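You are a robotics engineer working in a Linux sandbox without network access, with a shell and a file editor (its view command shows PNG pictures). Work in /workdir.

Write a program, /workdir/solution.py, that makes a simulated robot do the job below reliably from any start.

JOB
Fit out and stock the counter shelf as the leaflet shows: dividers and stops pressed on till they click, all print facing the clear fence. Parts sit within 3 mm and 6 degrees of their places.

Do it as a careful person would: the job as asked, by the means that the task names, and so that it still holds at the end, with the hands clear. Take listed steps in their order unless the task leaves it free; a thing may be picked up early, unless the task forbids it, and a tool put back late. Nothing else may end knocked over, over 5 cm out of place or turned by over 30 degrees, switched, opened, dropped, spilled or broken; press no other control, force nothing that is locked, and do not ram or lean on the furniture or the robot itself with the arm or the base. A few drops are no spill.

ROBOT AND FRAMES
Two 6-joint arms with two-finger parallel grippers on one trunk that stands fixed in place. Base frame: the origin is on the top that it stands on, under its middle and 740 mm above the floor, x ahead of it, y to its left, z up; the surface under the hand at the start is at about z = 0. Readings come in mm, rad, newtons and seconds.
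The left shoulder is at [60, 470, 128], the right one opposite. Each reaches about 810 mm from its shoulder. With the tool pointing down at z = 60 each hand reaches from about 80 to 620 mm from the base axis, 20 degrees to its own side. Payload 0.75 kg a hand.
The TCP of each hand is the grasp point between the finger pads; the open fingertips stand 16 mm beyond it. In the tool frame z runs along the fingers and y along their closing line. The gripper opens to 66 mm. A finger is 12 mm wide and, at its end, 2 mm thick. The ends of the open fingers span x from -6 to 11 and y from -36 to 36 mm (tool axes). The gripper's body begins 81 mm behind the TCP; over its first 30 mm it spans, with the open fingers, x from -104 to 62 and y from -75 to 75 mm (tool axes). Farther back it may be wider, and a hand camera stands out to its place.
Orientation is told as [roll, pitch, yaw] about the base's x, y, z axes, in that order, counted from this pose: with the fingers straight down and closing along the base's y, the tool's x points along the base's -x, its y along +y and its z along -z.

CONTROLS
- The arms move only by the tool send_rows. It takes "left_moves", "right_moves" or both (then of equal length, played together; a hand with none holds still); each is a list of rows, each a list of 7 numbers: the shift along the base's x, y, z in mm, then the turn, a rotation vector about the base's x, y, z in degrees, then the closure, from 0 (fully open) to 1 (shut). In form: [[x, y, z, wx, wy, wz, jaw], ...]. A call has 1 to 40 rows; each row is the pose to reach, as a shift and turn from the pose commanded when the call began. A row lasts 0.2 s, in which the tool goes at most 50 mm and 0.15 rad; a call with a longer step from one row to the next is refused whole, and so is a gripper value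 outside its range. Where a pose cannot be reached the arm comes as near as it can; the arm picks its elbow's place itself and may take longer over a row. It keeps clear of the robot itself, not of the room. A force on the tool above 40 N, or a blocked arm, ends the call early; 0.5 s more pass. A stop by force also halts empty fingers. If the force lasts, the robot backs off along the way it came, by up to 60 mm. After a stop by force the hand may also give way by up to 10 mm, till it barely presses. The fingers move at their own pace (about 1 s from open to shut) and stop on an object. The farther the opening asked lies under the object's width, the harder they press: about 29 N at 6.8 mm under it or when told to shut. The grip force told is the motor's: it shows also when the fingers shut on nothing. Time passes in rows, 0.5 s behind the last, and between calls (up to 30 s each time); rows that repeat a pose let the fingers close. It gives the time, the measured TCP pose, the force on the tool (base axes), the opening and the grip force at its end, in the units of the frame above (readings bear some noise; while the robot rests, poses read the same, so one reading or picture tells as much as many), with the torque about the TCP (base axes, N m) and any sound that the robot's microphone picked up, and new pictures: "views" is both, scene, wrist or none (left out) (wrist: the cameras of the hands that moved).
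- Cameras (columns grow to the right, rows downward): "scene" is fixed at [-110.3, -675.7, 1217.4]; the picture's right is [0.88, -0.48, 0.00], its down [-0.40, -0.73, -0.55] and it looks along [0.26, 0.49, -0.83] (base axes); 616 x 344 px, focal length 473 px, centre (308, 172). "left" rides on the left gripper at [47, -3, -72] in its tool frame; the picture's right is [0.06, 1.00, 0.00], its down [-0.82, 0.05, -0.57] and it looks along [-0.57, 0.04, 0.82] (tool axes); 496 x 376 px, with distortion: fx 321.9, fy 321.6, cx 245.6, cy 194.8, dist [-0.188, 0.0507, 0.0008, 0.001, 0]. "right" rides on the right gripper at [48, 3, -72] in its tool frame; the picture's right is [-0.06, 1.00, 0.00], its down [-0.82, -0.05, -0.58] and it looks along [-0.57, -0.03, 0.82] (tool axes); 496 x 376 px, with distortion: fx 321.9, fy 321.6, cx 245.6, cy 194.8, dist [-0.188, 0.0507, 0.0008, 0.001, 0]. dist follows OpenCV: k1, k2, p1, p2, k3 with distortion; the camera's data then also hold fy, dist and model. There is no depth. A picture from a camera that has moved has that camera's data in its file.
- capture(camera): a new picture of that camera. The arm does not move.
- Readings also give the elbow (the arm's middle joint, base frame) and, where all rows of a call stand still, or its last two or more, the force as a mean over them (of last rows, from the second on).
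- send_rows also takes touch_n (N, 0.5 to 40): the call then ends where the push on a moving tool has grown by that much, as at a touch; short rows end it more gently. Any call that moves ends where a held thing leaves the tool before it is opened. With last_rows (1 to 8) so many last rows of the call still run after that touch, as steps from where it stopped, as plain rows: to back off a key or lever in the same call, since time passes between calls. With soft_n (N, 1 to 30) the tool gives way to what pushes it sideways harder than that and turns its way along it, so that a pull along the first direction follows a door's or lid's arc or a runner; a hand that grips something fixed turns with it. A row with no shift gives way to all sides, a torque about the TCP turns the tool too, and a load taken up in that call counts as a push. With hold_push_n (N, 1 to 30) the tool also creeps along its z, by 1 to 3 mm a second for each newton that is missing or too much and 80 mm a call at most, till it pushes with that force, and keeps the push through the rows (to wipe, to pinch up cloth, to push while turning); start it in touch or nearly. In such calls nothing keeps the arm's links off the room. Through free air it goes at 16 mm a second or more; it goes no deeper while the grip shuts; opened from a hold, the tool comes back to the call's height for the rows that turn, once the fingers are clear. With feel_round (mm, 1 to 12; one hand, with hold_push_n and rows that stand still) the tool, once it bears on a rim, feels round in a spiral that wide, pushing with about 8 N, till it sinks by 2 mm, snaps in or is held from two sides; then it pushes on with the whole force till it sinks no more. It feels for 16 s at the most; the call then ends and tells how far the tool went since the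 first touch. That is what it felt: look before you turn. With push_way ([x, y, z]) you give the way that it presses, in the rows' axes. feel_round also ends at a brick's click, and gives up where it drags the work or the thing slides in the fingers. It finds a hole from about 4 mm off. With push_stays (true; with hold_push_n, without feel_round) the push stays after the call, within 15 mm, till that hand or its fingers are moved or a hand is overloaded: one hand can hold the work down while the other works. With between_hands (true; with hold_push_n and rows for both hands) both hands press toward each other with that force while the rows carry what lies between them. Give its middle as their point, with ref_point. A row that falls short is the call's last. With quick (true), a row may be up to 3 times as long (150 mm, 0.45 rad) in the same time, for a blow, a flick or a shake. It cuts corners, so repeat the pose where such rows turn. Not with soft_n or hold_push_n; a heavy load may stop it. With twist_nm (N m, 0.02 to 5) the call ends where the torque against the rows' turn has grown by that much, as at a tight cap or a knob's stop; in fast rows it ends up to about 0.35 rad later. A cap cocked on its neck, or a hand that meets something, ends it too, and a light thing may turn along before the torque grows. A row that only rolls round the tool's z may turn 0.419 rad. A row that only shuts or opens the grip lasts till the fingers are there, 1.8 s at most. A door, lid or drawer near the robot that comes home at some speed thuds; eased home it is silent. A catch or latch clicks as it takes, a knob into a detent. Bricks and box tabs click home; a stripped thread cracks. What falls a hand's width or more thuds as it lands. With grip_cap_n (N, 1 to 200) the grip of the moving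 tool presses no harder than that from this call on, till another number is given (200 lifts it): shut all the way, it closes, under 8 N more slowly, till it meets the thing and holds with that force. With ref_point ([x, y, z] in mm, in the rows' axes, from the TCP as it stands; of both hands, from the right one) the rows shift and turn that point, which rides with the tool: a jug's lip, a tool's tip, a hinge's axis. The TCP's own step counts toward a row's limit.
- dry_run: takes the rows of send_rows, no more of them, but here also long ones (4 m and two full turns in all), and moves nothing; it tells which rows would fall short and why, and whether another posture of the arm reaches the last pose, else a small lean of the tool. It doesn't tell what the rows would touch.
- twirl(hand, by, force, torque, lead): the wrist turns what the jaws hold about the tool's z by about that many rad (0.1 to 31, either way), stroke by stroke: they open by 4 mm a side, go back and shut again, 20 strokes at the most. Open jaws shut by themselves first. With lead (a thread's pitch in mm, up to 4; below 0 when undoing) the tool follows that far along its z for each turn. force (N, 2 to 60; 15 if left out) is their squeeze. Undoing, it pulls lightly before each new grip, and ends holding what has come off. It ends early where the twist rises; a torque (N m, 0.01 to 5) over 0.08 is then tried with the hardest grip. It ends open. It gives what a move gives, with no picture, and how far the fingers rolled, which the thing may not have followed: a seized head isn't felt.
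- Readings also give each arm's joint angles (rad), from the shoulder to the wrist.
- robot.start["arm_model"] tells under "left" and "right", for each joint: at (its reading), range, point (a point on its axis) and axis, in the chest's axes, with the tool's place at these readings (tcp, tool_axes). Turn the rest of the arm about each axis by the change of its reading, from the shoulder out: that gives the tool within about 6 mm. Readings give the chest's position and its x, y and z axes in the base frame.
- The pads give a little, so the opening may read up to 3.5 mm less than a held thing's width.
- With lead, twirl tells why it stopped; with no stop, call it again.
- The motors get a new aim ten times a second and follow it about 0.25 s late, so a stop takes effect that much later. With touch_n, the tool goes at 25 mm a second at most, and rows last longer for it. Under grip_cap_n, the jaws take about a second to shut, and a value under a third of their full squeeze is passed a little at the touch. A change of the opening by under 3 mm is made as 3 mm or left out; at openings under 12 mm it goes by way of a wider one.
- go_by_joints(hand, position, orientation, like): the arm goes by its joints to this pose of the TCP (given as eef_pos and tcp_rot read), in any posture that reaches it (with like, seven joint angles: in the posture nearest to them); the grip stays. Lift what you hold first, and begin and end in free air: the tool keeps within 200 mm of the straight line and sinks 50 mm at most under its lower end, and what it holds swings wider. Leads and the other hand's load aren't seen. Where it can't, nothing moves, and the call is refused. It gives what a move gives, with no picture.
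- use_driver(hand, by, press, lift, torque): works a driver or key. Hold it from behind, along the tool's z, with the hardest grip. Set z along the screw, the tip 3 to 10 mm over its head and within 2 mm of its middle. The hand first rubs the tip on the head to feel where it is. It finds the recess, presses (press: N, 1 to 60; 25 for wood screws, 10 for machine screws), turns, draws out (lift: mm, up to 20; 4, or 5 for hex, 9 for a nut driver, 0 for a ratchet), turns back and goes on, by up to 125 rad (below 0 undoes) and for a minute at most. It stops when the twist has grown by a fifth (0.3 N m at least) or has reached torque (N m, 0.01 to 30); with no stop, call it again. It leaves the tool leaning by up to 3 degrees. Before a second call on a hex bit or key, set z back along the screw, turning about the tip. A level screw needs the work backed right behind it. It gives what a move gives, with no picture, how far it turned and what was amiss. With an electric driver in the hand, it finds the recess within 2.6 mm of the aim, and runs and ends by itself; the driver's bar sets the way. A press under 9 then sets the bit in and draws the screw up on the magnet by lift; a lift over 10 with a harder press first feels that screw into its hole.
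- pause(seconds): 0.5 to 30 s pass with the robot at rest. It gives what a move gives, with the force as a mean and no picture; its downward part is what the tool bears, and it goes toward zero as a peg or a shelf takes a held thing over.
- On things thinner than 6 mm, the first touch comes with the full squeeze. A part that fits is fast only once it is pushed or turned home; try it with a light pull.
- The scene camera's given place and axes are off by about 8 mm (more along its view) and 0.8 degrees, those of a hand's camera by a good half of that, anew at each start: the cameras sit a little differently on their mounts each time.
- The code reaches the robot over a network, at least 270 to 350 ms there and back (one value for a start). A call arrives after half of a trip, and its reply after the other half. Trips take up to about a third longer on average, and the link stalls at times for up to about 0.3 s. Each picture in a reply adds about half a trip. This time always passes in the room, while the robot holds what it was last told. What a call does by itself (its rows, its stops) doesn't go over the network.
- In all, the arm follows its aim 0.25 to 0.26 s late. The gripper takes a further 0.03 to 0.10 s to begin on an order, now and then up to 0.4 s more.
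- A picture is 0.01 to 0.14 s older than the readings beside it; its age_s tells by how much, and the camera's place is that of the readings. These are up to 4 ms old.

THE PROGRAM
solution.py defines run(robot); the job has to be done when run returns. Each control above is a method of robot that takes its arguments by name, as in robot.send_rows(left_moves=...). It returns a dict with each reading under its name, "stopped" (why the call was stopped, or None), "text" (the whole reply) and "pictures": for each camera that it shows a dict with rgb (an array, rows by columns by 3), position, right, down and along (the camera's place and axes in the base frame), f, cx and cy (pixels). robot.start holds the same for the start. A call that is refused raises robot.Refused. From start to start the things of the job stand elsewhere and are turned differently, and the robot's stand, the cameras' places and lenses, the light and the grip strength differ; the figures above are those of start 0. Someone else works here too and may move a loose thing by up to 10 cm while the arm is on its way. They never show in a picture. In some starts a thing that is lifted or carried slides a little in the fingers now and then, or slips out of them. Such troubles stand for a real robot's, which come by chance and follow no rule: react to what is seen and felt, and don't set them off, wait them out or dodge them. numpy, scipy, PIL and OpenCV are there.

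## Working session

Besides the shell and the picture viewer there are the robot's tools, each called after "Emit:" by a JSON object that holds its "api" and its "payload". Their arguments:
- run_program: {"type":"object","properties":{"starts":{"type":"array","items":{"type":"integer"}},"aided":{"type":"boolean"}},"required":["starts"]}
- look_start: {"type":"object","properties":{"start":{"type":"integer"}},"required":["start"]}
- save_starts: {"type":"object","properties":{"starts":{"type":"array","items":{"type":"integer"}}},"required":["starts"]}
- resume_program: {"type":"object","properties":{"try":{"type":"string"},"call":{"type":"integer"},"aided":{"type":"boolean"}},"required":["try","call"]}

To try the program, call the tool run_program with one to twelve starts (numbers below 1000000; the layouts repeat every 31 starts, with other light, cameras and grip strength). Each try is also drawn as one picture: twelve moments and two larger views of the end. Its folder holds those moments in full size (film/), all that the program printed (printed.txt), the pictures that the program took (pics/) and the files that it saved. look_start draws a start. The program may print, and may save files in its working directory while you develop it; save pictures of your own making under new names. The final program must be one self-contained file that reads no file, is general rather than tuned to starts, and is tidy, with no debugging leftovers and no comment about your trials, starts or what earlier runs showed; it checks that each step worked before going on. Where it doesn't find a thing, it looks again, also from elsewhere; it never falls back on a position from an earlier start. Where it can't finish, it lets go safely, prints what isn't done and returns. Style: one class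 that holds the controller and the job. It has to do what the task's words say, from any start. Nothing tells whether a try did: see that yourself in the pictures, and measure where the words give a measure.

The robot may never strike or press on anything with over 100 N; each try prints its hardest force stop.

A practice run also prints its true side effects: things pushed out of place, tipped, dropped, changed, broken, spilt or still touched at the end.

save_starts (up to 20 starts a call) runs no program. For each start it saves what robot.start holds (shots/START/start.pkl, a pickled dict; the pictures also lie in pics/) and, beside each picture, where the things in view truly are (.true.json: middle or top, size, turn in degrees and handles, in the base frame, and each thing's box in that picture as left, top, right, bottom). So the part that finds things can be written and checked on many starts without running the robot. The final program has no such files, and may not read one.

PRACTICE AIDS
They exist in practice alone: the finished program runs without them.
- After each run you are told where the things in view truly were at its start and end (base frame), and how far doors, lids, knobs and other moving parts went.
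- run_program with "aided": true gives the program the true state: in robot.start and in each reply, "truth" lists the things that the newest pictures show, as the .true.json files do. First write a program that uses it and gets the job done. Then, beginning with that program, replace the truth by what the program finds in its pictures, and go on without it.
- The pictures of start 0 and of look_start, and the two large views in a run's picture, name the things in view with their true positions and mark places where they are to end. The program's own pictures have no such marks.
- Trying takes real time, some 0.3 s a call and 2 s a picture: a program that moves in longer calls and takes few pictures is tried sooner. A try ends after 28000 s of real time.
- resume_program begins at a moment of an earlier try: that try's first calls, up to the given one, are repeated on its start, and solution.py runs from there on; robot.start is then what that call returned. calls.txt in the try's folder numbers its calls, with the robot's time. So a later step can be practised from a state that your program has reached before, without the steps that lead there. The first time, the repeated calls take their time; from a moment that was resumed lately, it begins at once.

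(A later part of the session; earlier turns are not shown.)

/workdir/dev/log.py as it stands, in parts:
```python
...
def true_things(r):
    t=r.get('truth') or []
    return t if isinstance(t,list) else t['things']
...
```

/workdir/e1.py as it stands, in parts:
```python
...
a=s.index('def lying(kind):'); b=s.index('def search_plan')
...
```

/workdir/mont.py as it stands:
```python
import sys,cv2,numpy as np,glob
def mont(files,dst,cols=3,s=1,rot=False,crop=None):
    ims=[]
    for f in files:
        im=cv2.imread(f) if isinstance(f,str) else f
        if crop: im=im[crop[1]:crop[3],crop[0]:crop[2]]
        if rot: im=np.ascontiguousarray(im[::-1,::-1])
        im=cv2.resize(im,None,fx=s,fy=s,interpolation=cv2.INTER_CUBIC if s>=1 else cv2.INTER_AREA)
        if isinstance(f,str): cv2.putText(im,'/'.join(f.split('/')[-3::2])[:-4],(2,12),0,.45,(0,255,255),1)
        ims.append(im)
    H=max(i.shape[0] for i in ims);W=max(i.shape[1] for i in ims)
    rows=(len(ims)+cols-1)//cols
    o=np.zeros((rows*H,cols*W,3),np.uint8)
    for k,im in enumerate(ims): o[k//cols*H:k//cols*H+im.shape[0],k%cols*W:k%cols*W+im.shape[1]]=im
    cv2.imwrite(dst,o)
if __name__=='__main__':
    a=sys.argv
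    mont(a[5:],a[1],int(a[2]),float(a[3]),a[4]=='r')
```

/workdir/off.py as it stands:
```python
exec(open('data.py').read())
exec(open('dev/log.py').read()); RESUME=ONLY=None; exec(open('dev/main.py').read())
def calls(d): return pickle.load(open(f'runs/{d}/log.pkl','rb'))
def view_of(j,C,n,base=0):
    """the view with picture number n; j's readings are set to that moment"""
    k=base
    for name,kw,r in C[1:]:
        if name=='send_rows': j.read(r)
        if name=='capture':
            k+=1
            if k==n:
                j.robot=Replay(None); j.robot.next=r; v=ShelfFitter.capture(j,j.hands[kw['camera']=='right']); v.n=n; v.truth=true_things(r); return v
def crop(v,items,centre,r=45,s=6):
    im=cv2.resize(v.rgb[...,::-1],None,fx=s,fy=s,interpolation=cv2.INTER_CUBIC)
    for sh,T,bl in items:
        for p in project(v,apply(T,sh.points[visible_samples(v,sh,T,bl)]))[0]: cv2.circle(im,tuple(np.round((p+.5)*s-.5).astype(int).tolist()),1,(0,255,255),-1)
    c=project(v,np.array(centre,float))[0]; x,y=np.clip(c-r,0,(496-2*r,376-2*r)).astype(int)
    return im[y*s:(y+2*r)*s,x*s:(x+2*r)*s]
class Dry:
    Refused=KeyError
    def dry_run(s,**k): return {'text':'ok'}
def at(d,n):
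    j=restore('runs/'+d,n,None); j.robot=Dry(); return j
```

View /workdir/v/b.png

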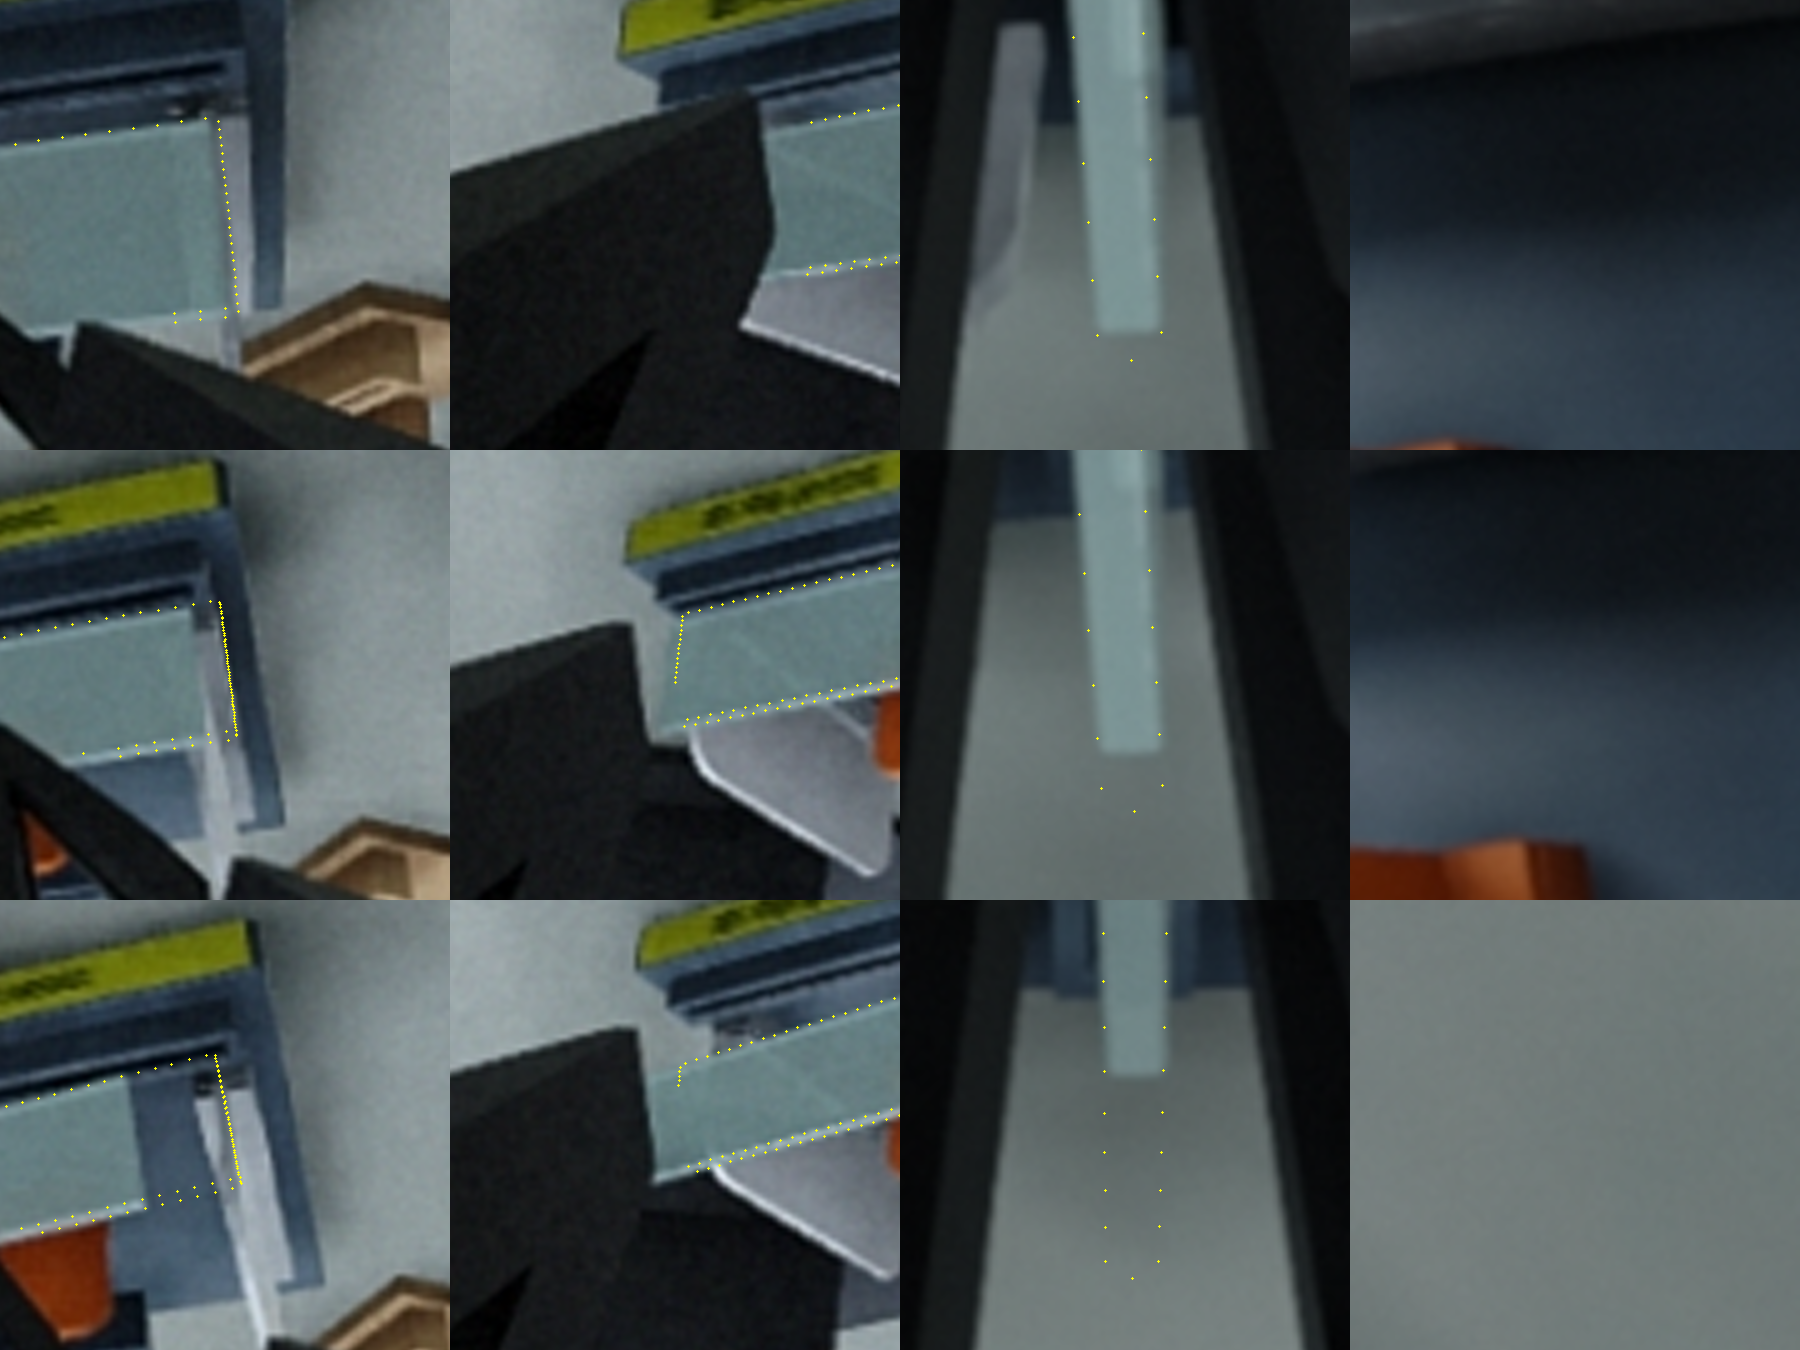

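```bash
cd /workdir && cat src/a_geom.py | sed -n 1,239p | grep -n "^def \|^[A-Z_]* =" | head -60; sed -n '/^def hidden/,/^$/p' src/a_geom.py; cat src/c_wsearch.py
```

```text
13:HANDS = ('left', 'right')
14:SIDE = {'left': 1.0, 'right': -1.0}
19:def turn(vector):
23:def turn_vector(R):
27:def pose(R=None, p=(0, 0, 0)):
35:def shift(x=0.0, y=0.0, z=0.0):
39:def about(axis, degrees):
43:def on_table(x, y, degrees):
47:def inverse(T):
51:def rigid(T):
55:def apply(T, points):
59:def from_twist(d):
63:def difference(A, B):
68:def moved(T, d):
72:def heading(T):
76:def levelled(T):
80:def norm(v):
84:def unit(v):
88:def require(condition, trouble):
95:JOINTS = [0, 1, 3, 4, 5, 6]
96:DOWN = about('y', 180)
97:DEAD_BAND = np.array([.004, .0105, .0045, .0015, .001, .0045])
98:STIFFNESS = np.array([90, 320, 280, 45, 98, 40.0])
99:TRIM = np.array([.015, .008, .012, .03, .03, .03])
100:POSE_WEIGHTS = np.array([1, 1, 1, 200, 200, 200.0])
101:FULL_OPENING = 66.0
102:TIP = np.array([3.7, 0.0, 15.4])
103:WIDEST_SWING = 1.333
104:TIGHT_FOLD = 2.4
107:def make_arm(model, chest):
118:def forward(arm, q):
131:def jacobian_at(arm, q, point):
137:def solve_joints(arm, T, q):
153:def natural_joints(arm, T):
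171:def solid(T, low, high):
176:def box_parts(solids):
183:def clearance(these, those, enough=60.0):
200:def lowest(solids):
205:def hidden(eye, points, solids, grow=0.0):
218:def finger_section(z, opening):
224:GRIPPER_BODY = np.array([solid(np.eye(4), low, high) for low, high in (
229:def finger_solids(opening):
238:def gripper_solids(opening):
def hidden(eye, points, solids, grow=0.0):
    """Which points the solids hide from the eye."""
    out = np.zeros(len(points), bool)
    for middle, axes, half in zip(*box_parts(solids)):
        origin = (eye - middle) @ axes
        way = (points - eye) @ axes
        way[np.abs(way) < 1e-9] = 1e-9
        a, b = (-half - grow - origin) / way, (half + grow - origin) / way
        enter, leave = np.minimum(a, b).max(1), np.maximum(a, b).min(1)
        out |= (enter < leave) & (enter < 1) & (leave > 0)
    return out



# ---------------------------------------------------------------- colours and plans
# A tint is (red over green, blue over green, lightness), each as a logarithm and relative to the table.

COLOURS = {
    'shelf': ((-.25, .065, -2.2), (.0, .25, .15)),
    'holder': ((.09, -.42, -.9), (.3, -.07, .2)),
    'stop': ((.32, -2.5, -1.4), (1.0, -.2, .3)),
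    'green': ((-1.5, -1.3, -1.1), (-.25, -.2, .3)),
    'blue': ((-.9, .28, -1.5), (-.05, 1.2, .3)),
    'red': ((.42, -.06, -1.6), (2.2, .45, .3)),
    'band': ((-.15, -3.0, -1.4), (.15, -.7, .2)),
    'table': ((-.03, -.035, -.5), (.03, .02, .25)),
    'paper': ((-.02, .0, .06), (.08, .09, .9)),
}
WORK_AREA = (-70, -720), (720, 620)


def log_tints(rgb):
    red, green, blue = np.moveaxis(np.log(rgb.astype(np.float32) + 8), -1, 0)
    return np.stack([red - green, blue - green, (red + green + blue) / 3], -1)


def table_tint(views):
    """The commonest tint of the table's top in these views."""
    cells = plan_cells((100, -500), (500, 500), 0, 15).reshape(-1, 3)
    tints = np.vstack([log_tints(sample(cv2.blur(view.rgb, (5, 5)), project(view, cells)[0]))[in_sight(view, cells)]
                       for view in views])
    tint = np.median(tints, 0)
    for width in (2, 1, 1):
        tint = np.median(tints[(np.abs(tints - tint) < width * np.array([.025, .025, .3])).all(1)], 0)
    return tint


@remembered
def tints(view):
    return log_tints(cv2.GaussianBlur(view.rgb.astype(np.float32), (0, 0), .9)) - view.hand.table


def coloured(view, colour):
    low, high = COLOURS[colour]
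    return ((tints(view) > low) & (tints(view) < high)).all(2).astype(np.float32)


def bright_lines(view):
    """How far each pixel stands out as part of a thin, pale line."""
    light = cv2.GaussianBlur(log_tints(view.rgb)[..., 2], (0, 0), .7)
    ridge = cv2.morphologyEx(light, cv2.MORPH_TOPHAT, cv2.getStructuringElement(cv2.MORPH_ELLIPSE, (9, 9)))
    pale = (np.abs(tints(view)[..., :2] - (0, .03)) < .06).all(2) & (tints(view)[..., 2] > -.1)
    return cv2.dilate(np.clip(ridge / .12, 0, 1) * pale, np.ones((2, 2))).astype(np.float32)


def plan_cells(low, high, z, size):
    x, y = np.meshgrid(np.arange(low[0], high[0], size), np.arange(low[1], high[1], size))
    return np.stack([x, y, np.full_like(x, z)], -1).astype(float)


def plan_of(views, images, cells):
    """The mean of the images over a level grid of cells, and by how much the views see each cell."""
    total, seen = np.zeros((2, *cells.shape[:2]), np.float32)
    for view, image in zip(views, images):
        distance = np.linalg.norm(cells - view.pose[:3, 3], axis=2)
        weight = in_sight(view, cells) * np.minimum(1, (450 / distance) ** 4)
        total += weight * sample(image, project(view, cells)[0])
        seen += weight
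    return total / (seen + 1e-6), seen


def best_places(plan, cells, template, angles, count):
    """The poses, with their scores, at which a template of rectangles (x0, y0, x1, y1, weight) fits best."""
    size = cells[0, 1, 0] - cells[0, 0, 0]
    reach = int(1.42 * np.abs(np.array(template)[:, :4]).max() / size) + 1
    x, y = np.meshgrid(*[np.arange(-reach, reach + 1) * size] * 2)
    scores, apart = [], np.maximum(1.9 * np.array(template[0][2:4]), 14)
    for angle in np.radians(angles):
        u, v = x * np.cos(angle) + y * np.sin(angle), y * np.cos(angle) - x * np.sin(angle)
        kernel = np.zeros_like(u)
        for x0, y0, x1, y1, weight in template:
            inside = (np.clip(np.minimum(u - x0, x1 - u) / size + .5, 0, 1)
                      * np.clip(np.minimum(v - y0, y1 - v) / size + .5, 0, 1))
            kernel += weight * inside / inside.sum()
        scores.append(cv2.filter2D(plan, -1, kernel, borderType=cv2.BORDER_CONSTANT))
    best, which, places = np.max(scores, 0), np.argmax(scores, 0), []
    for _ in range(count):
        k = np.unravel_index(best.argmax(), best.shape)
        places.append((float(best[k]), on_table(*cells[k][:2], angles[which[k]])))
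        best[(np.abs(apply(inverse(places[-1][1]), cells)[..., :2]) < apart).all(2)] = -1
    return places


def outlined(a, b, rim):
    """A template for a rectangle with half sides a and b that stands out from a rim round it."""
    share = a * b / ((a + rim) * (b + rim) - a * b)
    return [(-a, -b, a, b, 1 + share), (-a - rim, -b - rim, a + rim, b + rim, -1 - share)]


def search_plan(colour, height, cell, template, step, least, poses):
    return Record(colour=colour, height=height, cell=cell, template=template, angles=np.arange(0, 180, step),
                  least=least, poses=poses)


EITHER_WAY = [np.eye(4), about('z', 180)]
SEARCHES = {
    'shelf': search_plan('shelf', DECK, 6, outlined(148, 78, 25), 5, .08, EITHER_WAY),
    'holder': search_plan('holder', 12, 4, outlined(145, 37, 15), 3, .25, EITHER_WAY),
    'divider': search_plan(None, 55, 2, [(-46, -1.5, 46, 1.5, 1.5), (-62, -7, 62, 7, -1.5)], 2, .2, [np.eye(4)]),
    'stop': search_plan('stop', 8, 3, outlined(17, 20, 8), 15, .3,
                        [about('z', degrees) @ lying('stop') for degrees in range(0, 360, 30)]),
    **{kind: search_plan(kind, c, 3, outlined(a / 2, b / 2, 10), 6, .25,
                         [about('z', degrees) for degrees in (0, 90, 45, -45)])
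       for kind, (a, b, c) in PACK_SIZES.items()},
}
RESTING = (8, 8, 1.5, .01, .01, .15)


def likely_places(kind, views, count):
    """Poses on the table where the views' colours suggest a thing of this kind."""
    spec = SEARCHES[kind]
    cells = plan_cells(*WORK_AREA, spec.height, spec.cell)
    plan, seen = plan_of(views, [coloured(v, spec.colour) if spec.colour else bright_lines(v) for v in views], cells)
    places = best_places(plan * (seen > .03), cells, spec.template, spec.angles, count)
    return [(score, place) for score, place in places if score > spec.least]


def view_worth(view, shape, T, blockers):
    """How much of the shape the view shows, and from how near."""
    return len(visible_samples(view, shape, T, blockers)) / norm(view.pose[:3, 3] - T[:3, 3])


def apart(view, others):
    """How far the view lies from the nearest of the others, up to a distance that makes it a new one."""
    return min([norm(view.pose[:3, 3] - other.pose[:3, 3]) for other in others if other] + [200])


def best_views(views, shape, T, blockers, count):
    worth = [view_worth(view, shape, T, blockers) for view in views]
    return [views[k] for k in np.argsort(worth)[::-1][:count] if worth[k] > .3 * max(worth)]


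def search(kind, shape, views, count, blockers):
    """Fits of the things of this kind on the table, the best first."""
    fits = []
    for likeness, place in likely_places(kind, views, count):
        poses = [place @ T for T in SEARCHES[kind].poses]
        near = best_views(views, shape, poses[0], blockers, 4)
        fit = max((fit_shape(near, shape, T, place, RESTING, (7, 4, 2), blockers) for T in poses),
                  key=lambda fit: fit.score)
        fit.likeness = likeness
        if all(norm(fit.pose[:3, 3] - other.pose[:3, 3]) > 15 for other in fits):
            fits.append(fit)
    return sorted(fits, key=lambda fit: -fit.score * fit.likeness)


def face_points(view, kind, T, side, blockers):
    """The points that the view shows of a thing's front (side -1) or back (side 1), where print may lie."""
    a, b, top = SHAPES[kind].high
    low, high = (top - 42, top - 14) if kind == 'header' else (12, top - 12)
    points = apply(T, np.random.default_rng(0).uniform((11 - a, 0, low), (a - 11, 0, high), (60, 3)) + (0, side * b, 0))
    way = view.pose[:3, 3] - points.mean(0)
    facing = side * T[:3, 1] @ way > .2 * norm(way) and norm(way) < 650
    return points[facing & in_sight(view, points) & ~hidden(view.pose[:3, 3], points, blockers + view.others, 2.0)]


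def print_evidence(views, kind, T, blockers):
    """Above zero if the print lies on the front at this pose, below if on the back; near zero if unseen."""
    evidence = 0.0
    for side in (-1, 1):
        found = [tint for view in views if len(points := face_points(view, kind, T, side, blockers))
                 for tint in sample(tints(view), project(view, points)[0])]
        if len(found) > 15:
            printed = (np.abs(np.array(found)[:, :2] - (0, .02)).max(1) > .12).mean()
            evidence += -side * (printed - .5) * min(len(found), 120) / 60
    return evidence


def upright_evidence(views, kind, T, blockers):
    """Above zero if a pack is the right way up at this pose: both its faces bear their boldest mark low down."""
    a, b, top = SHAPES[kind].high
    evidence = [0.0]
    for view in views:
        eye = view.pose[:3, 3]
        side = np.sign((eye - T[:3, 3]) @ T[:3, 1])
        points = apply(T, list(itertools.product([3 - a, *np.linspace(-9, 9, 13), a - 3], [side * b],
                                                 np.add.outer([.3 * top, .7 * top], np.linspace(-5, 5, 8)).ravel())))
        if (in_sight(view, points) & ~hidden(eye, points, blockers + view.others)).all():
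            light = sample(tints(view), project(view, points)[0])[:, 2].reshape(-1, 2, 8).mean(2)
            low, high = np.abs(light[1:-1].mean(0) - light[[0, -1]].mean(0))
            evidence.append(low - high)
    return max(evidence, key=abs)


def find_leaflets(views):
    """Solids for the leaflets, which lean back from the edge where the table's colour ends."""
    cells = plan_cells((330, -700), (720, 900), 0, 5)
    paper, table = [plan_of(views, [coloured(v, colour) for v in views], cells)[0] for colour in ('paper', 'table')]
    template = [(-210, 5, 210, 70, 1.3), (-210, -35, 210, -5, -.7), (-240, 0, -212, 30, -.1), (212, 0, 240, 30, -.1)]
    places = best_places(paper * (1 - table) - .5 * table, cells, template, np.arange(-120, -59, 2), 2)
    return [solid(place @ about('x', -28), (-218, -3, 0), (218, 90, 303)) for score, place in places if score > .45]


def bare_table(views, cells):
    """How surely each cell shows the bare table."""
    return plan_of(views, [coloured(view, 'table') for view in views], cells)[0]
```

```bash
cd /workdir && cat src/c_xhunt.py; n=$(grep -n "== fence" runs/048_start116/say.txt | head -1 | cut -d: -f1); sed -n "$n,\$p" runs/048_start116/say.txt | cut -c1-230 | grep -v "register" | head -70
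```

```text
# ---------------------------------------------------------------- the hunt for a thing that may lie in any way

DIRECTIONS = np.arange(8) * np.pi / 8
STRAY = 110.0
ASKEW = np.array([5, 5, 5, .08, .08, .08])
CHANCE = np.random.default_rng(0)


def line_strength(view, way):
    """How sharp an edge runs this way through each pixel, and which pixels lie on an edge's crest."""
    along = np.array([np.cos(way), np.sin(way)])
    x, y = np.meshgrid(*[np.arange(-7, 8)] * 2)
    kernel = np.exp(-.5 * ((x * along[0] + y * along[1]) / 3.5) ** 2 - .5 * ((y * along[0] - x * along[1]) / .6) ** 2)
    du, dv = slopes(view)
    rise = np.float32(dv * along[0] - du * along[1])
    size = np.sqrt((cv2.filter2D(rise - cv2.GaussianBlur(rise, (0, 0), 3), -1, kernel / kernel.sum()) ** 2).mean(2))
    plain = (cv2.filter2D(rise, -1, kernel) ** 2).mean(2)
    beside = [np.roll(plain, (round(side * along[0]), round(-side * along[1])), (0, 1)) for side in (1.2, -1.2)]
    return size, (plain >= np.maximum(*beside)) & (plain > (.8 * size * kernel.sum()) ** 2)


def wooden(view):
    return cv2.morphologyEx(coloured(view, 'holder'), cv2.MORPH_CLOSE, np.ones((5, 5)))


def strange_edges(view, known):
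    """For each direction, each pixel's distance from an edge that runs that way and is none of a known thing."""
    explained = np.uint8(view.covered | (cv2.erode(wooden(view), np.ones((5, 5))) > 0))
    for shape, T, blockers in known:
        index = visible_samples(view, shape, T, blockers)
        ends = [project(view, apply(T, shape.points[index] + s * shape.tangents[index]))[0] for s in (-3, 3)]
        cv2.polylines(explained, list(np.int32(np.round(np.stack(ends, 1)))), False, 1, 4)
    sizes, ridges = map(np.array, zip(*[line_strength(view, way) for way in DIRECTIONS]))
    least = np.maximum(.8 * sizes.max(0), max(.004, 3.8 * np.median(sizes[:, explained == 0])))
    return np.array([cv2.distanceTransform(np.uint8(~edges), cv2.DIST_L2, 3)
                     for edges in ridges & (sizes > least) & (explained == 0)])


def edge_gains(distances, width):
    """How much nearer to an edge each pixel lies than its surroundings do."""
    near = np.exp(-.5 * (distances / width) ** 2)
    gains = np.array([each - cv2.GaussianBlur(each, (0, 0), 10 + 2 * width) for each in near])
    gains[:, [0, -1]] = gains[:, :, [0, -1]] = 0
    return gains


def edge_scores(views, gains, rows, R, p):
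    """For many poses at once: what the edge samples gain in the views."""
    scores = np.zeros(len(p))
    for part in np.array_split(np.arange(len(p)), 1 + len(p) // 500):
        points, tangents = [rows[:, k:k + 3] @ R[part].transpose(0, 2, 1) for k in (0, 3)]
        points += p[part, None]
        for view, gain in zip(views, gains):
            eyes = np.einsum('ij,ijk->ik', view.pose[:3, 3] - p[part], R[part])
            facing = np.maximum(*[eyes @ rows[:, k:k + 3].T - (rows[:, :3] * rows[:, k:k + 3]).sum(1) for k in (6, 9)])
            pixels = project(view, points)[0]
            along = project(view, points + tangents)[0] - pixels
            way = np.int32(np.arctan2(along[..., 1], along[..., 0]) / DIRECTIONS[1] + 16.5) % len(DIRECTIONS)
            u, v = np.int32(np.clip(pixels + .5, 0, np.array(gain.shape[:0:-1]) - 1)).transpose(2, 0, 1)
            scores[part] += (gain[way, v, u] * (facing > 0)).sum(1)
    return scores


def cells_round(spot, size):
    """Places on the table round the spot, and the odds that a thing has strayed to each."""
    cells = plan_cells(spot - 2.5 * STRAY, spot + 2.5 * STRAY + 1, 0, size).reshape(-1, 3)
    odds = np.exp(-.5 * (np.linalg.norm(cells - spot, axis=1) / STRAY) ** 2)
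    return cells, odds / odds.sum()


def shows_wood(views, kind, T):
    """Whether the holder's colour fills most of the place that a part at this pose would cover."""
    points = apply(T, CHANCE.uniform(SHAPES[kind].low, SHAPES[kind].high, (80, 3)))
    shown = [sample(wooden(view), project(view, points)[0])[in_sight(view, points)] for view in views]
    return np.concatenate(shown + [[0]]).mean() > .65


def scattered_poses(kind, spot, solids, raised, count):
    """Turns and middles of a thing round the spot: at rest on the table, or raised and aslant near the solids."""
    (cells, odds), shape = cells_round(spot, 8), SHAPES[kind]
    middles, axes, halves = box_parts(solids)
    way = np.einsum('ijk,jkl->ijl', (cells[:, None] - middles) * (1, 1, 0), axes)
    beside = (np.abs(way) < halves + .4 * norm(shape.high - shape.low)).all(2)
    heights = np.minimum((beside * (middles[:, 2] + halves[:, 2])).max(1), 75) * raised
    odds = odds * (1e-6 + (heights > 0))
    index, rests = CHANCE.choice(len(cells), count, p=odds / odds.sum()), CHANCE.choice(RESTS[kind], count)
    slants = CHANCE.normal(size=(count, 3)) * (.3, .3, 0) * raised * CHANCE.random((count, 1))
    R = (Rotation.from_rotvec(slants) * Rotation.from_rotvec(CHANCE.uniform(0, 2 * np.pi, (count, 1)) * UP)).as_matrix()
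    z = rests[:, 2, :3] @ shape.middle + rests[:, 2, 3] + heights[index] * CHANCE.random(count)
    return R @ rests[:, :3, :3], cells[index] + z[:, None] * UP


def climb(kind, views, distances, R, p, raised):
    """Lets the best of the poses climb by random moves to ones that lie better on the edges; the best come first."""
    shape = SHAPES[kind]
    rows = shape.rows[np.linspace(0, len(shape.rows) - 1, 60).astype(int)]
    rows[:, :3] -= shape.middle
    freedom = np.array([1, 1, raised, raised, raised, 1]) * np.repeat([1.3, 3.2 / (shape.high - shape.low).max()], 3)
    for width, keep, tries in ((6, 1000, 1), (6, 700, 12), (5, 400, 16), (4, 200, 24), (3, 120, 30), (2, 100, 40)):
        gains = [edge_gains(each, width) for each in distances]
        for _ in range(1 + 2 * (tries > 1)):
            moves = CHANCE.normal(size=(len(p) * tries, 6)) * CHANCE.random((len(p) * tries, 1)) * width * freedom
            moves[::tries] = 0
            R = Rotation.from_rotvec(moves[:, 3:]).as_matrix() @ np.repeat(R, tries, 0)
            p = np.repeat(p, tries, 0) + moves[:, :3]
            scores = edge_scores(views, gains, rows, R, p).reshape(-1, tries)
            best = np.argsort(-scores.max(1))[:keep]
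            R, p = R[best * tries + scores.argmax(1)[best]], p[best * tries + scores.argmax(1)[best]]
    return [pose(turned, middle) @ shift(*-shape.middle) for turned, middle in zip(R, p)]


def hunt(kind, shape, views, spot, known, solids):
    """Fits of a thing that stands or lies anyhow round the spot, by the edges that nothing else explains."""
    def borne(T, slack):
        return abs(min(lowest(T @ shape.solids), clearance(T @ shape.solids, solids))) < slack

    distances, fits = [strange_edges(view, known) for view in views], []
    for raised in (False, True)[:1 + (kind in PLACES)]:
        tried = []
        for T in climb(kind, views, distances, *scattered_poses(kind, spot, solids, raised, 100000), raised):
            if len(tried) < 10 and borne(T, 10) and all(norm(difference(T, other) * POSE_WEIGHTS) > 12 for other in tried):
                tried.append(T)
                frame = shift(*apply(T, SHAPES[kind].middle))
                fit = fit_shape(views, shape, T, frame, ASKEW if raised else RESTING, (5, 3, 2), solids)
                fit.worth = fit.score * fit.count ** .3 * (1 - .05 * raised)
                if borne(fit.pose, 4.5) and (kind == 'holder' or not shows_wood(views, kind, fit.pose)):
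                    fits.append(fit)
    return sorted(fits, key=lambda fit: -fit.worth)
== fence #479
plan(fence) -> way(10.7 leftg(x-85 c5.3) > leftg(x-85 c5.3))
pick_up(left fence g(x-85 c5.3)) #487 t914 r637
  refit holder v113l 0.84/160 [ 3.9 -0.5  2.1] [0.4 0.1 0.2] 
  refit holder v114l 0.77/162 [ 0.1  0.1 -0.1] [ 0.1 -0.1  0.1] 
  send left False stopped in row 6 (left hand): the held thing left the tool; the commanded pose is now the measured one None [-1.1  0.7 -1.7]  #501
  TROUBLE the fence was not lifted
recover() #501 t944 r646
  refit holder v115r 0.82/516 [-4.5  0.6 -2.1] [-0.4 -0.1 -0. ] 
  search_again(fence) #506 t956 r653
    hunt hunt116.pkl fence [ 382.5 -148.2    0. ] 51s [] TRUE [([387.0, -142.0, 34.0], 4)]
  search_again() -> False
== fence #512
  TROUBLE a fence was not found
recover() #512 t974 r716
  refit holder v119r 0.82/519 [-0.4 -0.3  0.1] [-0.1  0.  -0. ] 
  search_again(fence) #514 t990 r722
    hunt hunt120.pkl fence [ 429.4 -103.9    0. ] 41s [([446.0, -124.0, 16.0], 0, np.float64(0.43), 330), ([446.0, -136.0, 16.0], 0, np.float64(0.42), 310), ([447.0, -226.0, 16.0], 0, np.float64(0.45), 233)] TRUE [([387.0, -142.0,
  search_again() -> False
== fence #522
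  TROUBLE a fence was not found
recover() #522 t1011 r776
  refit holder v123r 0.82/519 [0.4 0.3 0.2] [ 0.1 -0.1  0. ] 
  search_again(fence) #525 t1031 r783
    refit red v170r 0.93/189 [-2.1  3.4 -1.6] [ 0.6  0.  -0.2]  alt[0.93, 0.73]
== fence #622
  TROUBLE a fence was not found
recover() #622 t1258 r863
  refit holder v171r 0.83/520 [-0.2  0.2 -0.1] [ 0.   0.1 -0. ] 
  search_again(fence) #624 t1265 r870
    hunt hunt172.pkl fence [ 344.7 -179.7    0. ] 47s [] TRUE [([387.0, -142.0, 34.0], 4)]
  search_again() -> False
== fence #630
  TROUBLE a fence was not found
recover() #630 t1286 r936
  refit holder v175r 0.82/518 [ 0.1 -0.1  0.2] [ 0. -0.  0.] 
  search_again(fence) #632 t1304 r944
    hunt hunt176.pkl fence [ 378.6 -131.     0. ] 41s [([384.0, -142.0, 45.0], 7, np.float64(0.52), 623), ([384.0, -94.0, 45.0], 7, np.float64(0.48), 597), ([384.0, -127.0, 46.0], 2, np.float64(0.47), 597)] TRUE [([387.0, -142.0, 
    refit fence v179r 0.74/219 [-7.4 -0.9 -6. ] [-0.9 -2.3 -4.1] 
  search_again() -> True
== fence #642
plan(fence) -> way(11.5 rightg(x75 c5.6) > rightg(x75 c5.6))
pick_up(right fence g(x75 c5.6)) #642 t1342 r1020
  refit fence v180r 0.58/77 [ 4.1 -1.4 -1.1] [4.7 0.  1.9] 
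  refit fence v181r 0.58/62 [-3.8 -0.4 -4.6] [ 8.  -2.4 -1. ] 
  refit fence v182r 0.86/59 [ 0.2 -0.3  2.3] [-5.9 -0.2  2.3] 
  refit fence v183r 0.86/62 [-3.2 -2.5 -2.9] [ 3.5 -1.1 -0.9] 
  TROUBLE the looks at the fence disagree
recover() #651 t1359 r1028
  refit holder v184r 0.83/519 [ 0.1 -0.4 -0.4] [-0.1 -0.1 -0.1] 
  search_again(fence) #656 t1369 r1033
    hunt hunt185.pkl fence [ 376.4 -143.2    0. ] 43s [] TRUE [([387.0, -142.0, 34.0], 4)]
  search_again() -> False
== fence #662
  TROUBLE a fence was not found
recover() #662 t1388 r1090
  refit holder v188r 0.82/519 [0.1 0.3 0.3] [ 0.  -0.  -0.1] 
  search_again(fence) #664 t1402 r1096
    hunt hunt189.pkl fence [425.  -95.7   0. ] 49s [([505.0, 7.0, 35.0], 12, np.float64(0.48), 438), ([446.0, -138.0, 17.0], 0, np.float64(0.43), 289), ([446.0, -188.0, 17.0], 0, np.float64(0.46), 233)] TRUE [([387.0, -142.0, 34.0
  search_again() -> False
== fence #671
  TROUBLE a fence was not found
recover() #671 t1421 r1155
  refit holder v192r 0.83/520 [-0.2  0.2 -0.3] [-0.1  0.1  0.1] 
  search_again(fence) #674 t1442 r1163
== fence #769
  TROUBLE a fence was not found
recover() #769 t1663 r1235
  refit holder v239r 0.82/519 [ 0.3 -0.6  1. ] [-0.  -0.  -0.2] 
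  search_again(fence) #771 t1666 r1238
```

```bash
cd /workdir && ls runs/048_start116/pics | sed -n '110,125p;176,186p' | tr '\n' ' '; python3 - <<'EOF'
from off import *
C=calls('048_start116')
P=[r['pictures'][k['camera']]['rgb'][...,::-1].copy() for n,k,r in C if n=='capture']
ims=[P[i-1] for i in (114,115,116,117,118,179)]
mont(ims,'v/a.png',3,1.2)
for n,k,r in C[499:504]:
    print(n,[(t['name'],t['centre'],t['tilt'],t['yaw']) for t in true_things(r) if 'fence' in t['name'] or 'holder' in t['name']])
EOF
```

```text
141_left.png 144_left.json 144_left.png 146_left.json 146_left.png 149_left.json 149_left.png 151_left.json 151_left.png 154_left.json 154_left.png 157_right.json 157_right.png 159_right.json 159_right.png 161_right.json 290_left.png 292_left.json 292_left.png 300_left.json 300_left.png 304_right.json 304_right.png 306_right.json 306_right.png 315_right.json 315_right.png send_rows [('front fence', [387.0, -144.0, 25.0], 1, -90.0), ('panel holder', [411.0, -143.0, 13.0], 0, -90.0)]
send_rows [('front fence', [387.0, -144.0, 25.0], 1, -90.0), ('panel holder', [411.0, -143.0, 13.0], 0, -90.0)]
send_rows [('front fence', [387.0, -142.0, 34.0], 4, -89.0), ('panel holder', [411.0, -143.0, 13.0], 0, -90.0)]
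send_rows [('front fence', [387.0, -142.0, 34.0], 4, -89.0), ('panel holder', [411.0, -143.0, 13.0], 0, -90.0)]
send_rows [('front fence', [387.0, -142.0, 34.0], 4, -89.0), ('panel holder', [411.0, -143.0, 13.0], 0, -90.0)]
```

View /workdir/v/a.png

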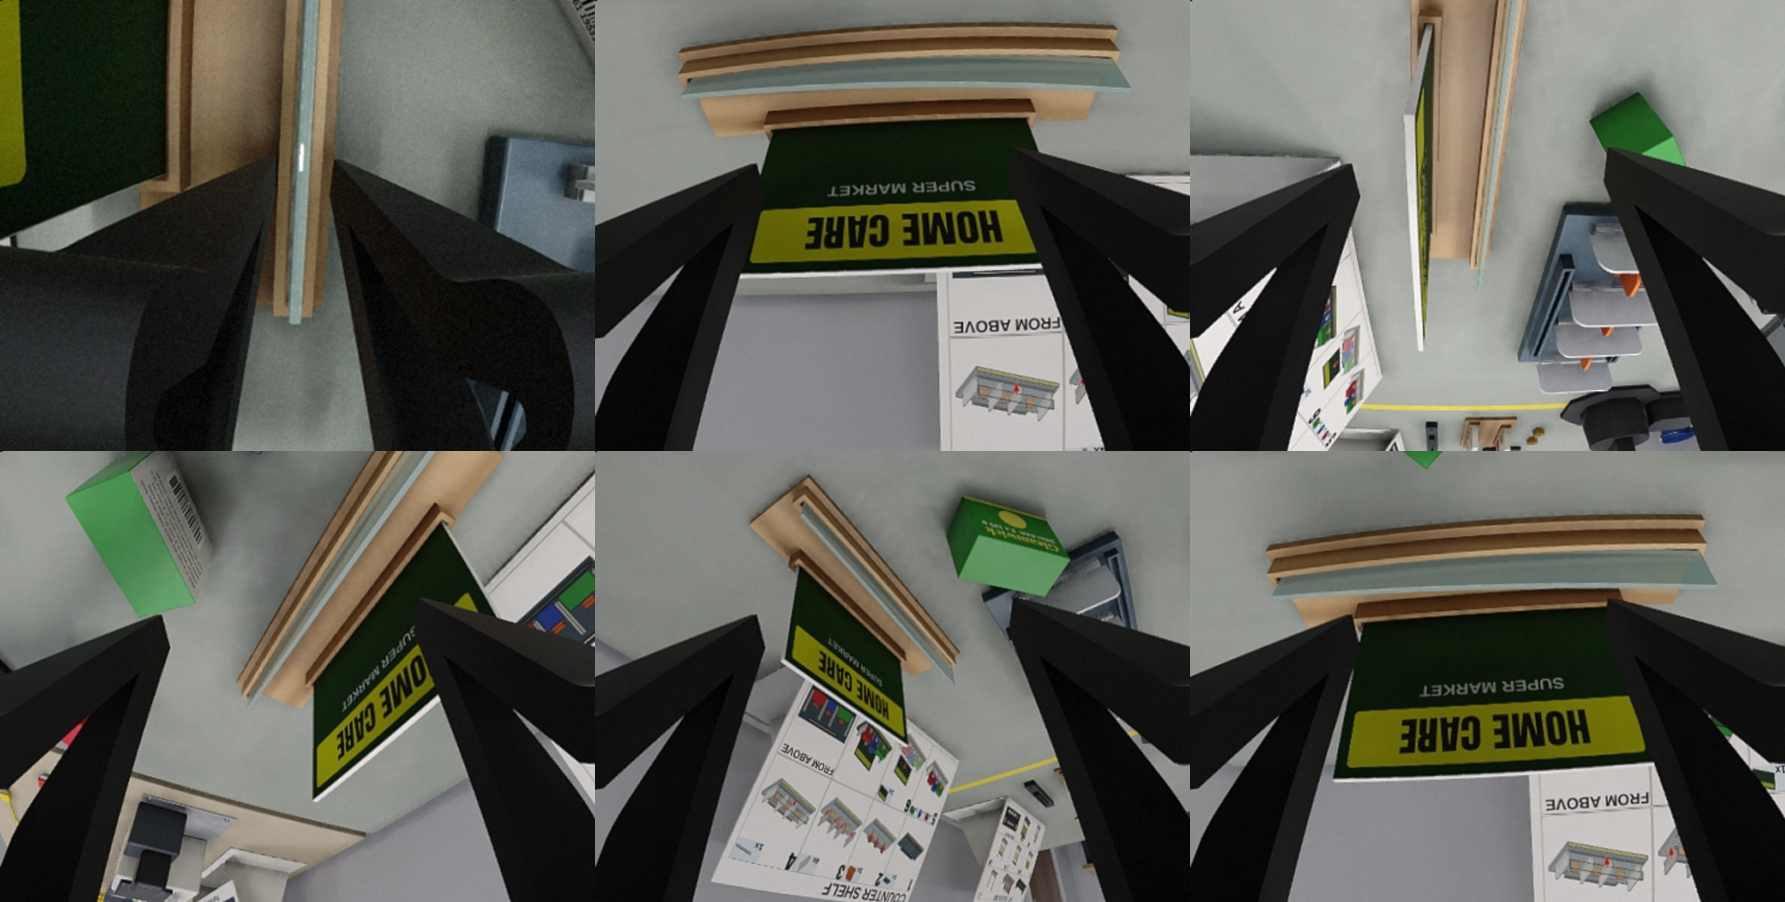

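```bash
cd /workdir && n=$(grep -n "== fence #614" runs/048_start98/say.txt | head -1 | cut -d: -f1); sed -n "$n,\$p" runs/048_start98/say.txt | cut -c1-250 | grep -v "register\|glide\|press\|settle" | head -64; echo; echo ======115; n=$(grep -n "== fence" runs/048_start115/say.txt | head -1 | cut -d: -f1); sed -n "$n,\$p" runs/048_start115/say.txt | cut -c1-170 | grep -v "register\|glide\|press\|settle" | head -44
```

```text
== fence #614
plan(fence) -> way(16.6 rightg(x42 c0.0) > leftg(x-55 c8.6) meet)
hand_over(right ?) #614 t1245 r989
  refit fence v131r 0.19/94 [-0.1  0.2 -0.2] [-0.1 -0.4 -0.3] FAILED
  refit fence v131r 0.18/93 [-0.5  2.2 -0.8] [-0.9 -0.4 -0.2] FAILED
  refit fence v131r 0.31/95 [  0.    1.4 -20. ] [-15.1  -4.2  -0.1] FAILED
  refit fence v132l 0.48/210 [-3.2 10.1  3.5] [1.  1.5 0.1] 
  panel [-179.7  -95.8  177.3] tilt 13.3 true [-190.4 -131.1  178. ] yaw 64 tilt 8
  refit fence v133l 0.77/92 [-2.  -0.3  0.3] [0.  0.2 5.2] 
  refit fence v134l 0.68/120 [-0.4 -0.   0.6] [0.1 0.8 0.4] 
insert(left [  0 -64  18]) #633 t1296 r1020
  refit shelf v135l 0.73/640 [-2.1  3.5 -2.3] [-0.2  0.7  0.3] 
  refit fence v135l 0.61/70 [-0.2  0.3 -0.6] [ 0.9  1.1 -0.3] 
  measure None [ -1.2 -62.5 100.4] [-2.4 -1.  -0.7] true [-36.9 -61.   91. ] yaw 0 tilt 6
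  refit fence v136r 0.61/209 [ 26.4  20.8 -10.7] [-0.4  1.9 -2.4] 
  panel [-33.7 -63.4  90.6] tilt 4.0 true [-36.3 -60.2  91. ] yaw 0 tilt 6
  refit shelf v138l 0.69/471 [-0.3  0.2  0.8] [-0.2 -0.1  0.1] 
  refit fence v138l 0.56/160 [-0.9 -2.  -0.3] [-1.3 -0.7  0.3] 
  measure view137 [  0.9 -62.2  48.6] [1.8 0.1 0.6] true [ -3.9 -61.5  50. ] yaw 3 tilt 7
  enter(left [  0 -64  18] 0) -> True
    refit shelf v140l 0.64/425 [-0.   0.  -0.5] [ 0.2  0.1 -0.5] 
    refit fence v140l 0.62/136 [ 2.6  3.4 -1.1] [ 1.7 -1.4  0.6] 
    measure view139 [ -4.7 -64.6  38.5] [-0.6  2.   0.7] true [ -4.9 -59.5  40. ] yaw 1 tilt 18
  push_home(left [  0 -64  18] ) -> False
  send left False stopped in row 4 (left hand): the held thing left the tool; the commanded pose is now the measured one None [-0.2  0.6 -1.1]  #656
  refit shelf v142l 0.65/451 [-0.2  0.1  0.2] [-0.1  0.1  0. ] 
  TROUBLE the fence has left the fingers
recover() #659 t1343 r1076
  refit holder v143r 0.84/531 [-2.9  0.7  0.1] [ 0.3 -0.6 -0.5] 
  search_again(fence) #664 t1360 r1084
    hunt hunt144.pkl fence [ 201.7 -136.7    0. ] 51s [([181.0, -123.0, 37.0], 24, np.float64(0.84), 518), ([170.0, -115.0, 41.0], 25, np.float64(0.52), 689), ([197.0, -94.0, 41.0], 25, np.float64(0.49), 703)] TRUE [([186.0, -126.0, 38.0], 25)]
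    refit fence v147r 0.58/166 [-3.4  2.1 -0.1] [ 2.9  3.5 -2.3] 
  search_again() -> True
== fence #673
plan(fence) -> way(3.0 rightg(x-55 c1.5) > rightg(x-55 c1.5))
pick_up(right fence g(x-55 c1.5)) #673 t1399 r1173
  refit fence v148r 0.41/150 [0.5 1.2 1.2] [1.7 0.8 3.2] 
  refit fence v149r 0.44/132 [0.3 0.5 1.2] [-0.4 -1.9  0.3] 
  TROUBLE the fingers missed the fence
recover() #687 t1432 r1185
== fence #689
plan(fence) -> way(3.9 leftg(x-55 c1.9) > leftg(x-55 c1.9))
pick_up(left fence g(x-55 c1.9)) #689 t1435 r1202
  refit fence v150l 0.52/113 [ -1.9  -5.9 -23.9] [-3.2  5.7 -4. ] 
  refit fence v151l 0.31/117 [-2.5  2.9  1.8] [-0.9  2.8  5. ] FAILED
  TROUBLE the fence is not where it was
recover() #695 t1458 r1210
  refit holder v152r 0.82/540 [-0.1  0.2 -0.1] [-0.1  0.1 -0.1] 
  search_again(fence) #701 t1472 r1215
    hunt hunt153.pkl fence [ 178.6 -118.9    0. ] 28s [([119.0, 128.0, 45.0], 79, np.float64(0.47), 381), ([166.0, -125.0, 18.0], 87, np.float64(0.48), 330), ([161.0, -128.0, 17.0], 87, np.float64(0.46), 359)] TRUE [([188.0, -128.0, 35.0], 17)]
  search_again() -> False
== fence #707
  TROUBLE a fence was not found
recover() #707 t1489 r1252
  refit holder v156r 0.83/528 [ 0.2 -0.2  0.2] [ 0.2 -0.1  0.1] 
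  search_again(fence) #709 t1508 r1258
    hunt hunt157.pkl fence [199.  -90.7   0. ] 20s [([136.0, -147.0, 28.0], 93, np.float64(0.28), 465)] TRUE [([188.0, -128.0, 35.0], 17)]
  search_again() -> False
== fence #717
  TROUBLE a fence was not found
recover() #717 t1534 r1292
  refit holder v160r 0.83/529 [-0.  -0.2 -0.3] [ 0. -0. -0.] 
  search_again(fence) #720 t1554 r1297
== fence #813

======115
== fence #411
plan(fence) -> way(41.7 rightg(x85 c5.3) > leftg(x-30 c0.6) meet)
pick_up(right fence g(x85 c5.3)) #426 t839 r653
  refit holder v98r 0.54/203 [-0.2 -0.2  1.7] [ 0.4 -1.1 -0.4] 
  refit holder v99r 0.82/151 [ 0.4  2.4 -0.6] [-0.5  1.   0.5] 
hand_over(right ?) #441 t882 r666
  refit fence v100r 0.81/33 [ 0.2 -0.6 -1.1] [-0.3 -0.  -0.1] 
  refit fence v101l 0.63/197 [-0.1 -0.4 -0.3] [-0.   0.9  0.5] 
  panel [-125.8   94.9  125. ] tilt 5.6 true [-126.1   94.5  126. ] yaw 3 tilt 5
  refit fence v102l 0.68/132 [-0.7  0.4  0.5] [ 0.2 -1.2 -0.5] 
  refit fence v103l 0.75/133 [-0.5 -0.4 -1.6] [-0.7  1.1 -0.1] 
== fence #460
plan(fence) -> way(12.6 leftg(x-30 c0.0) > rightg(x85 c4.6) meet)
hand_over(left ?) #460 t926 r708
  refit fence v104l 0.80/96 [-0.6 -0.2  0.1] [-1.2  1.8  0.1] 
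  refit fence v105r 0.71/236 [ 0.3  2.9 -0.3] [ 2.4 -0.6 -0.6] 
  panel [-129.1   88.6  130.5] tilt 0.9 true [-126.9   89.5  132. ] yaw 3 tilt 1
  refit fence v106r 0.72/80 [-7.8  0.5 -0.4] [ 0.2 -1.5 -2.4] 
  refit fence v107r 0.84/89 [-4.4 -0.4 -0.1] [-0.1  0.2  0.1] 
  TROUBLE the fingers missed the fence
recover() #474 t958 r731
== fence #474
plan(fence) -> way(12.6 leftg(x-27 c0.0) > rightg(x85 c4.6) meet)
hand_over(left ?) #474 t958 r739
  refit fence v108l 0.73/68 [-0.3 -0.   0.2] [-0.2  0.7  0.5] 
  refit fence v109r 0.75/199 [ 0.9 -3.3  1.3] [-0.2 -0.6 -0. ] 
  panel [-66.2  95.8 130.1] tilt 1.9 true [-67.1  96.6 131. ] yaw 3 tilt 2
  refit fence v110r 0.79/84 [-8.9 -0.1 -0.1] [ 0.1  3.1 -2.1] 
  refit fence v111r 0.73/89 [-0.3  0.5 -0.2] [ 0.3  0.6 -0.8] 
  TROUBLE the fingers missed the fence
recover() #489 t997 r768
== fence #489
plan(fence) -> way(12.6 leftg(x-31 c0.0) > rightg(x85 c4.6) meet)
hand_over(left ?) #489 t997 r774
  refit fence v112l 0.71/68 [-0.8  0.  -0.6] [0.3 0.7 0.1] 
  refit fence v113r 0.68/240 [ 0.4  3.4 -2.1] [ 1.7 -1.  -0.5] 
  panel [-135.5  163.3  131.9] tilt 0.6 true [-133.8  164.2  134. ] yaw 2 tilt 0
  refit fence v114r 0.88/48 [ 0.5  0.  -0.3] [0.2 1.  0.2] 
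  refit fence v115r 0.90/43 [ 0.2  0.  -0.2] [ 0.1 -0.   0.1] 
insert(right [  0 -64  18]) #507 t1040 r799
  refit shelf v116r 0.77/452 [ 0.1  1.  -0.9] [ 0.3 -0.   0.2] 
  refit fence v116r 0.82/32 [-0.1  0.  -0. ] [-0. -0.  0.] 
  measure None [  1.8 -62.9 112.1] [ 0.7  0.1 -0.3] true [  5.3 -62.8 117. ] yaw 0 tilt 0
  refit fence v117l 0.61/242 [-1.3 -2.1  4.6] [-0.9  1.5  0.8] 
```

```bash
cd /workdir && python3 - <<'EOF'
from off import *
C=calls('048_start115')
P=[r['pictures'][k['camera']]['rgb'][...,::-1].copy() for n,k,r in C if n=='capture']
for i in range(468,476):
    n,k,r=C[i]; print(i,n,r.get('right_opening'),r.get('right_eef_pos'),r.get('right_contact_force'),r.get('left_opening'),[(t['centre'],t['tilt'],t['yaw']) for t in true_things(r) if 'fence' in t['name']])
EOF
python3 mont.py v/a.png 3 1.2 0 runs/048_start115/v{105,106,107,109,110,111}.jpg
```

```text
468 capture None None None None [([297.0, 29.0, 132.0], 1, -90.0)]
469 send_rows 15.8 [280.1, -67.8, 184.5] [2.7, 2.6, 1.0] 2.9 [([296.0, 29.0, 132.0], 1, -90.0)]
470 capture None None None None [([296.0, 29.0, 132.0], 1, -90.0)]
471 send_rows 15.8 [277.3, -59.3, 154.1] [0.3, 0.7, 1.4] 2.9 [([296.0, 29.0, 132.0], 1, -90.0)]
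472 send_rows 0.0 [276.5, -59.3, 153.4] [0.7, 0.3, 1.0] 2.9 [([296.0, 29.0, 132.0], 1, -90.0)]
473 send_rows 0.0 [276.3, -59.3, 153.1] [0.6, 0.4, 0.8] 2.9 [([296.0, 29.0, 132.0], 1, -90.0)]
474 send_rows 16.0 [276.3, -60.0, 151.7] [-0.7, -0.8, -0.4] 2.9 [([296.0, 29.0, 132.0], 1, -90.0)]
475 send_rows 16.0 [334.6, -516.3, 336.8] [0.8, 0.2, -1.5] 2.9 [([296.0, 29.0, 132.0], 1, -90.0)]
```

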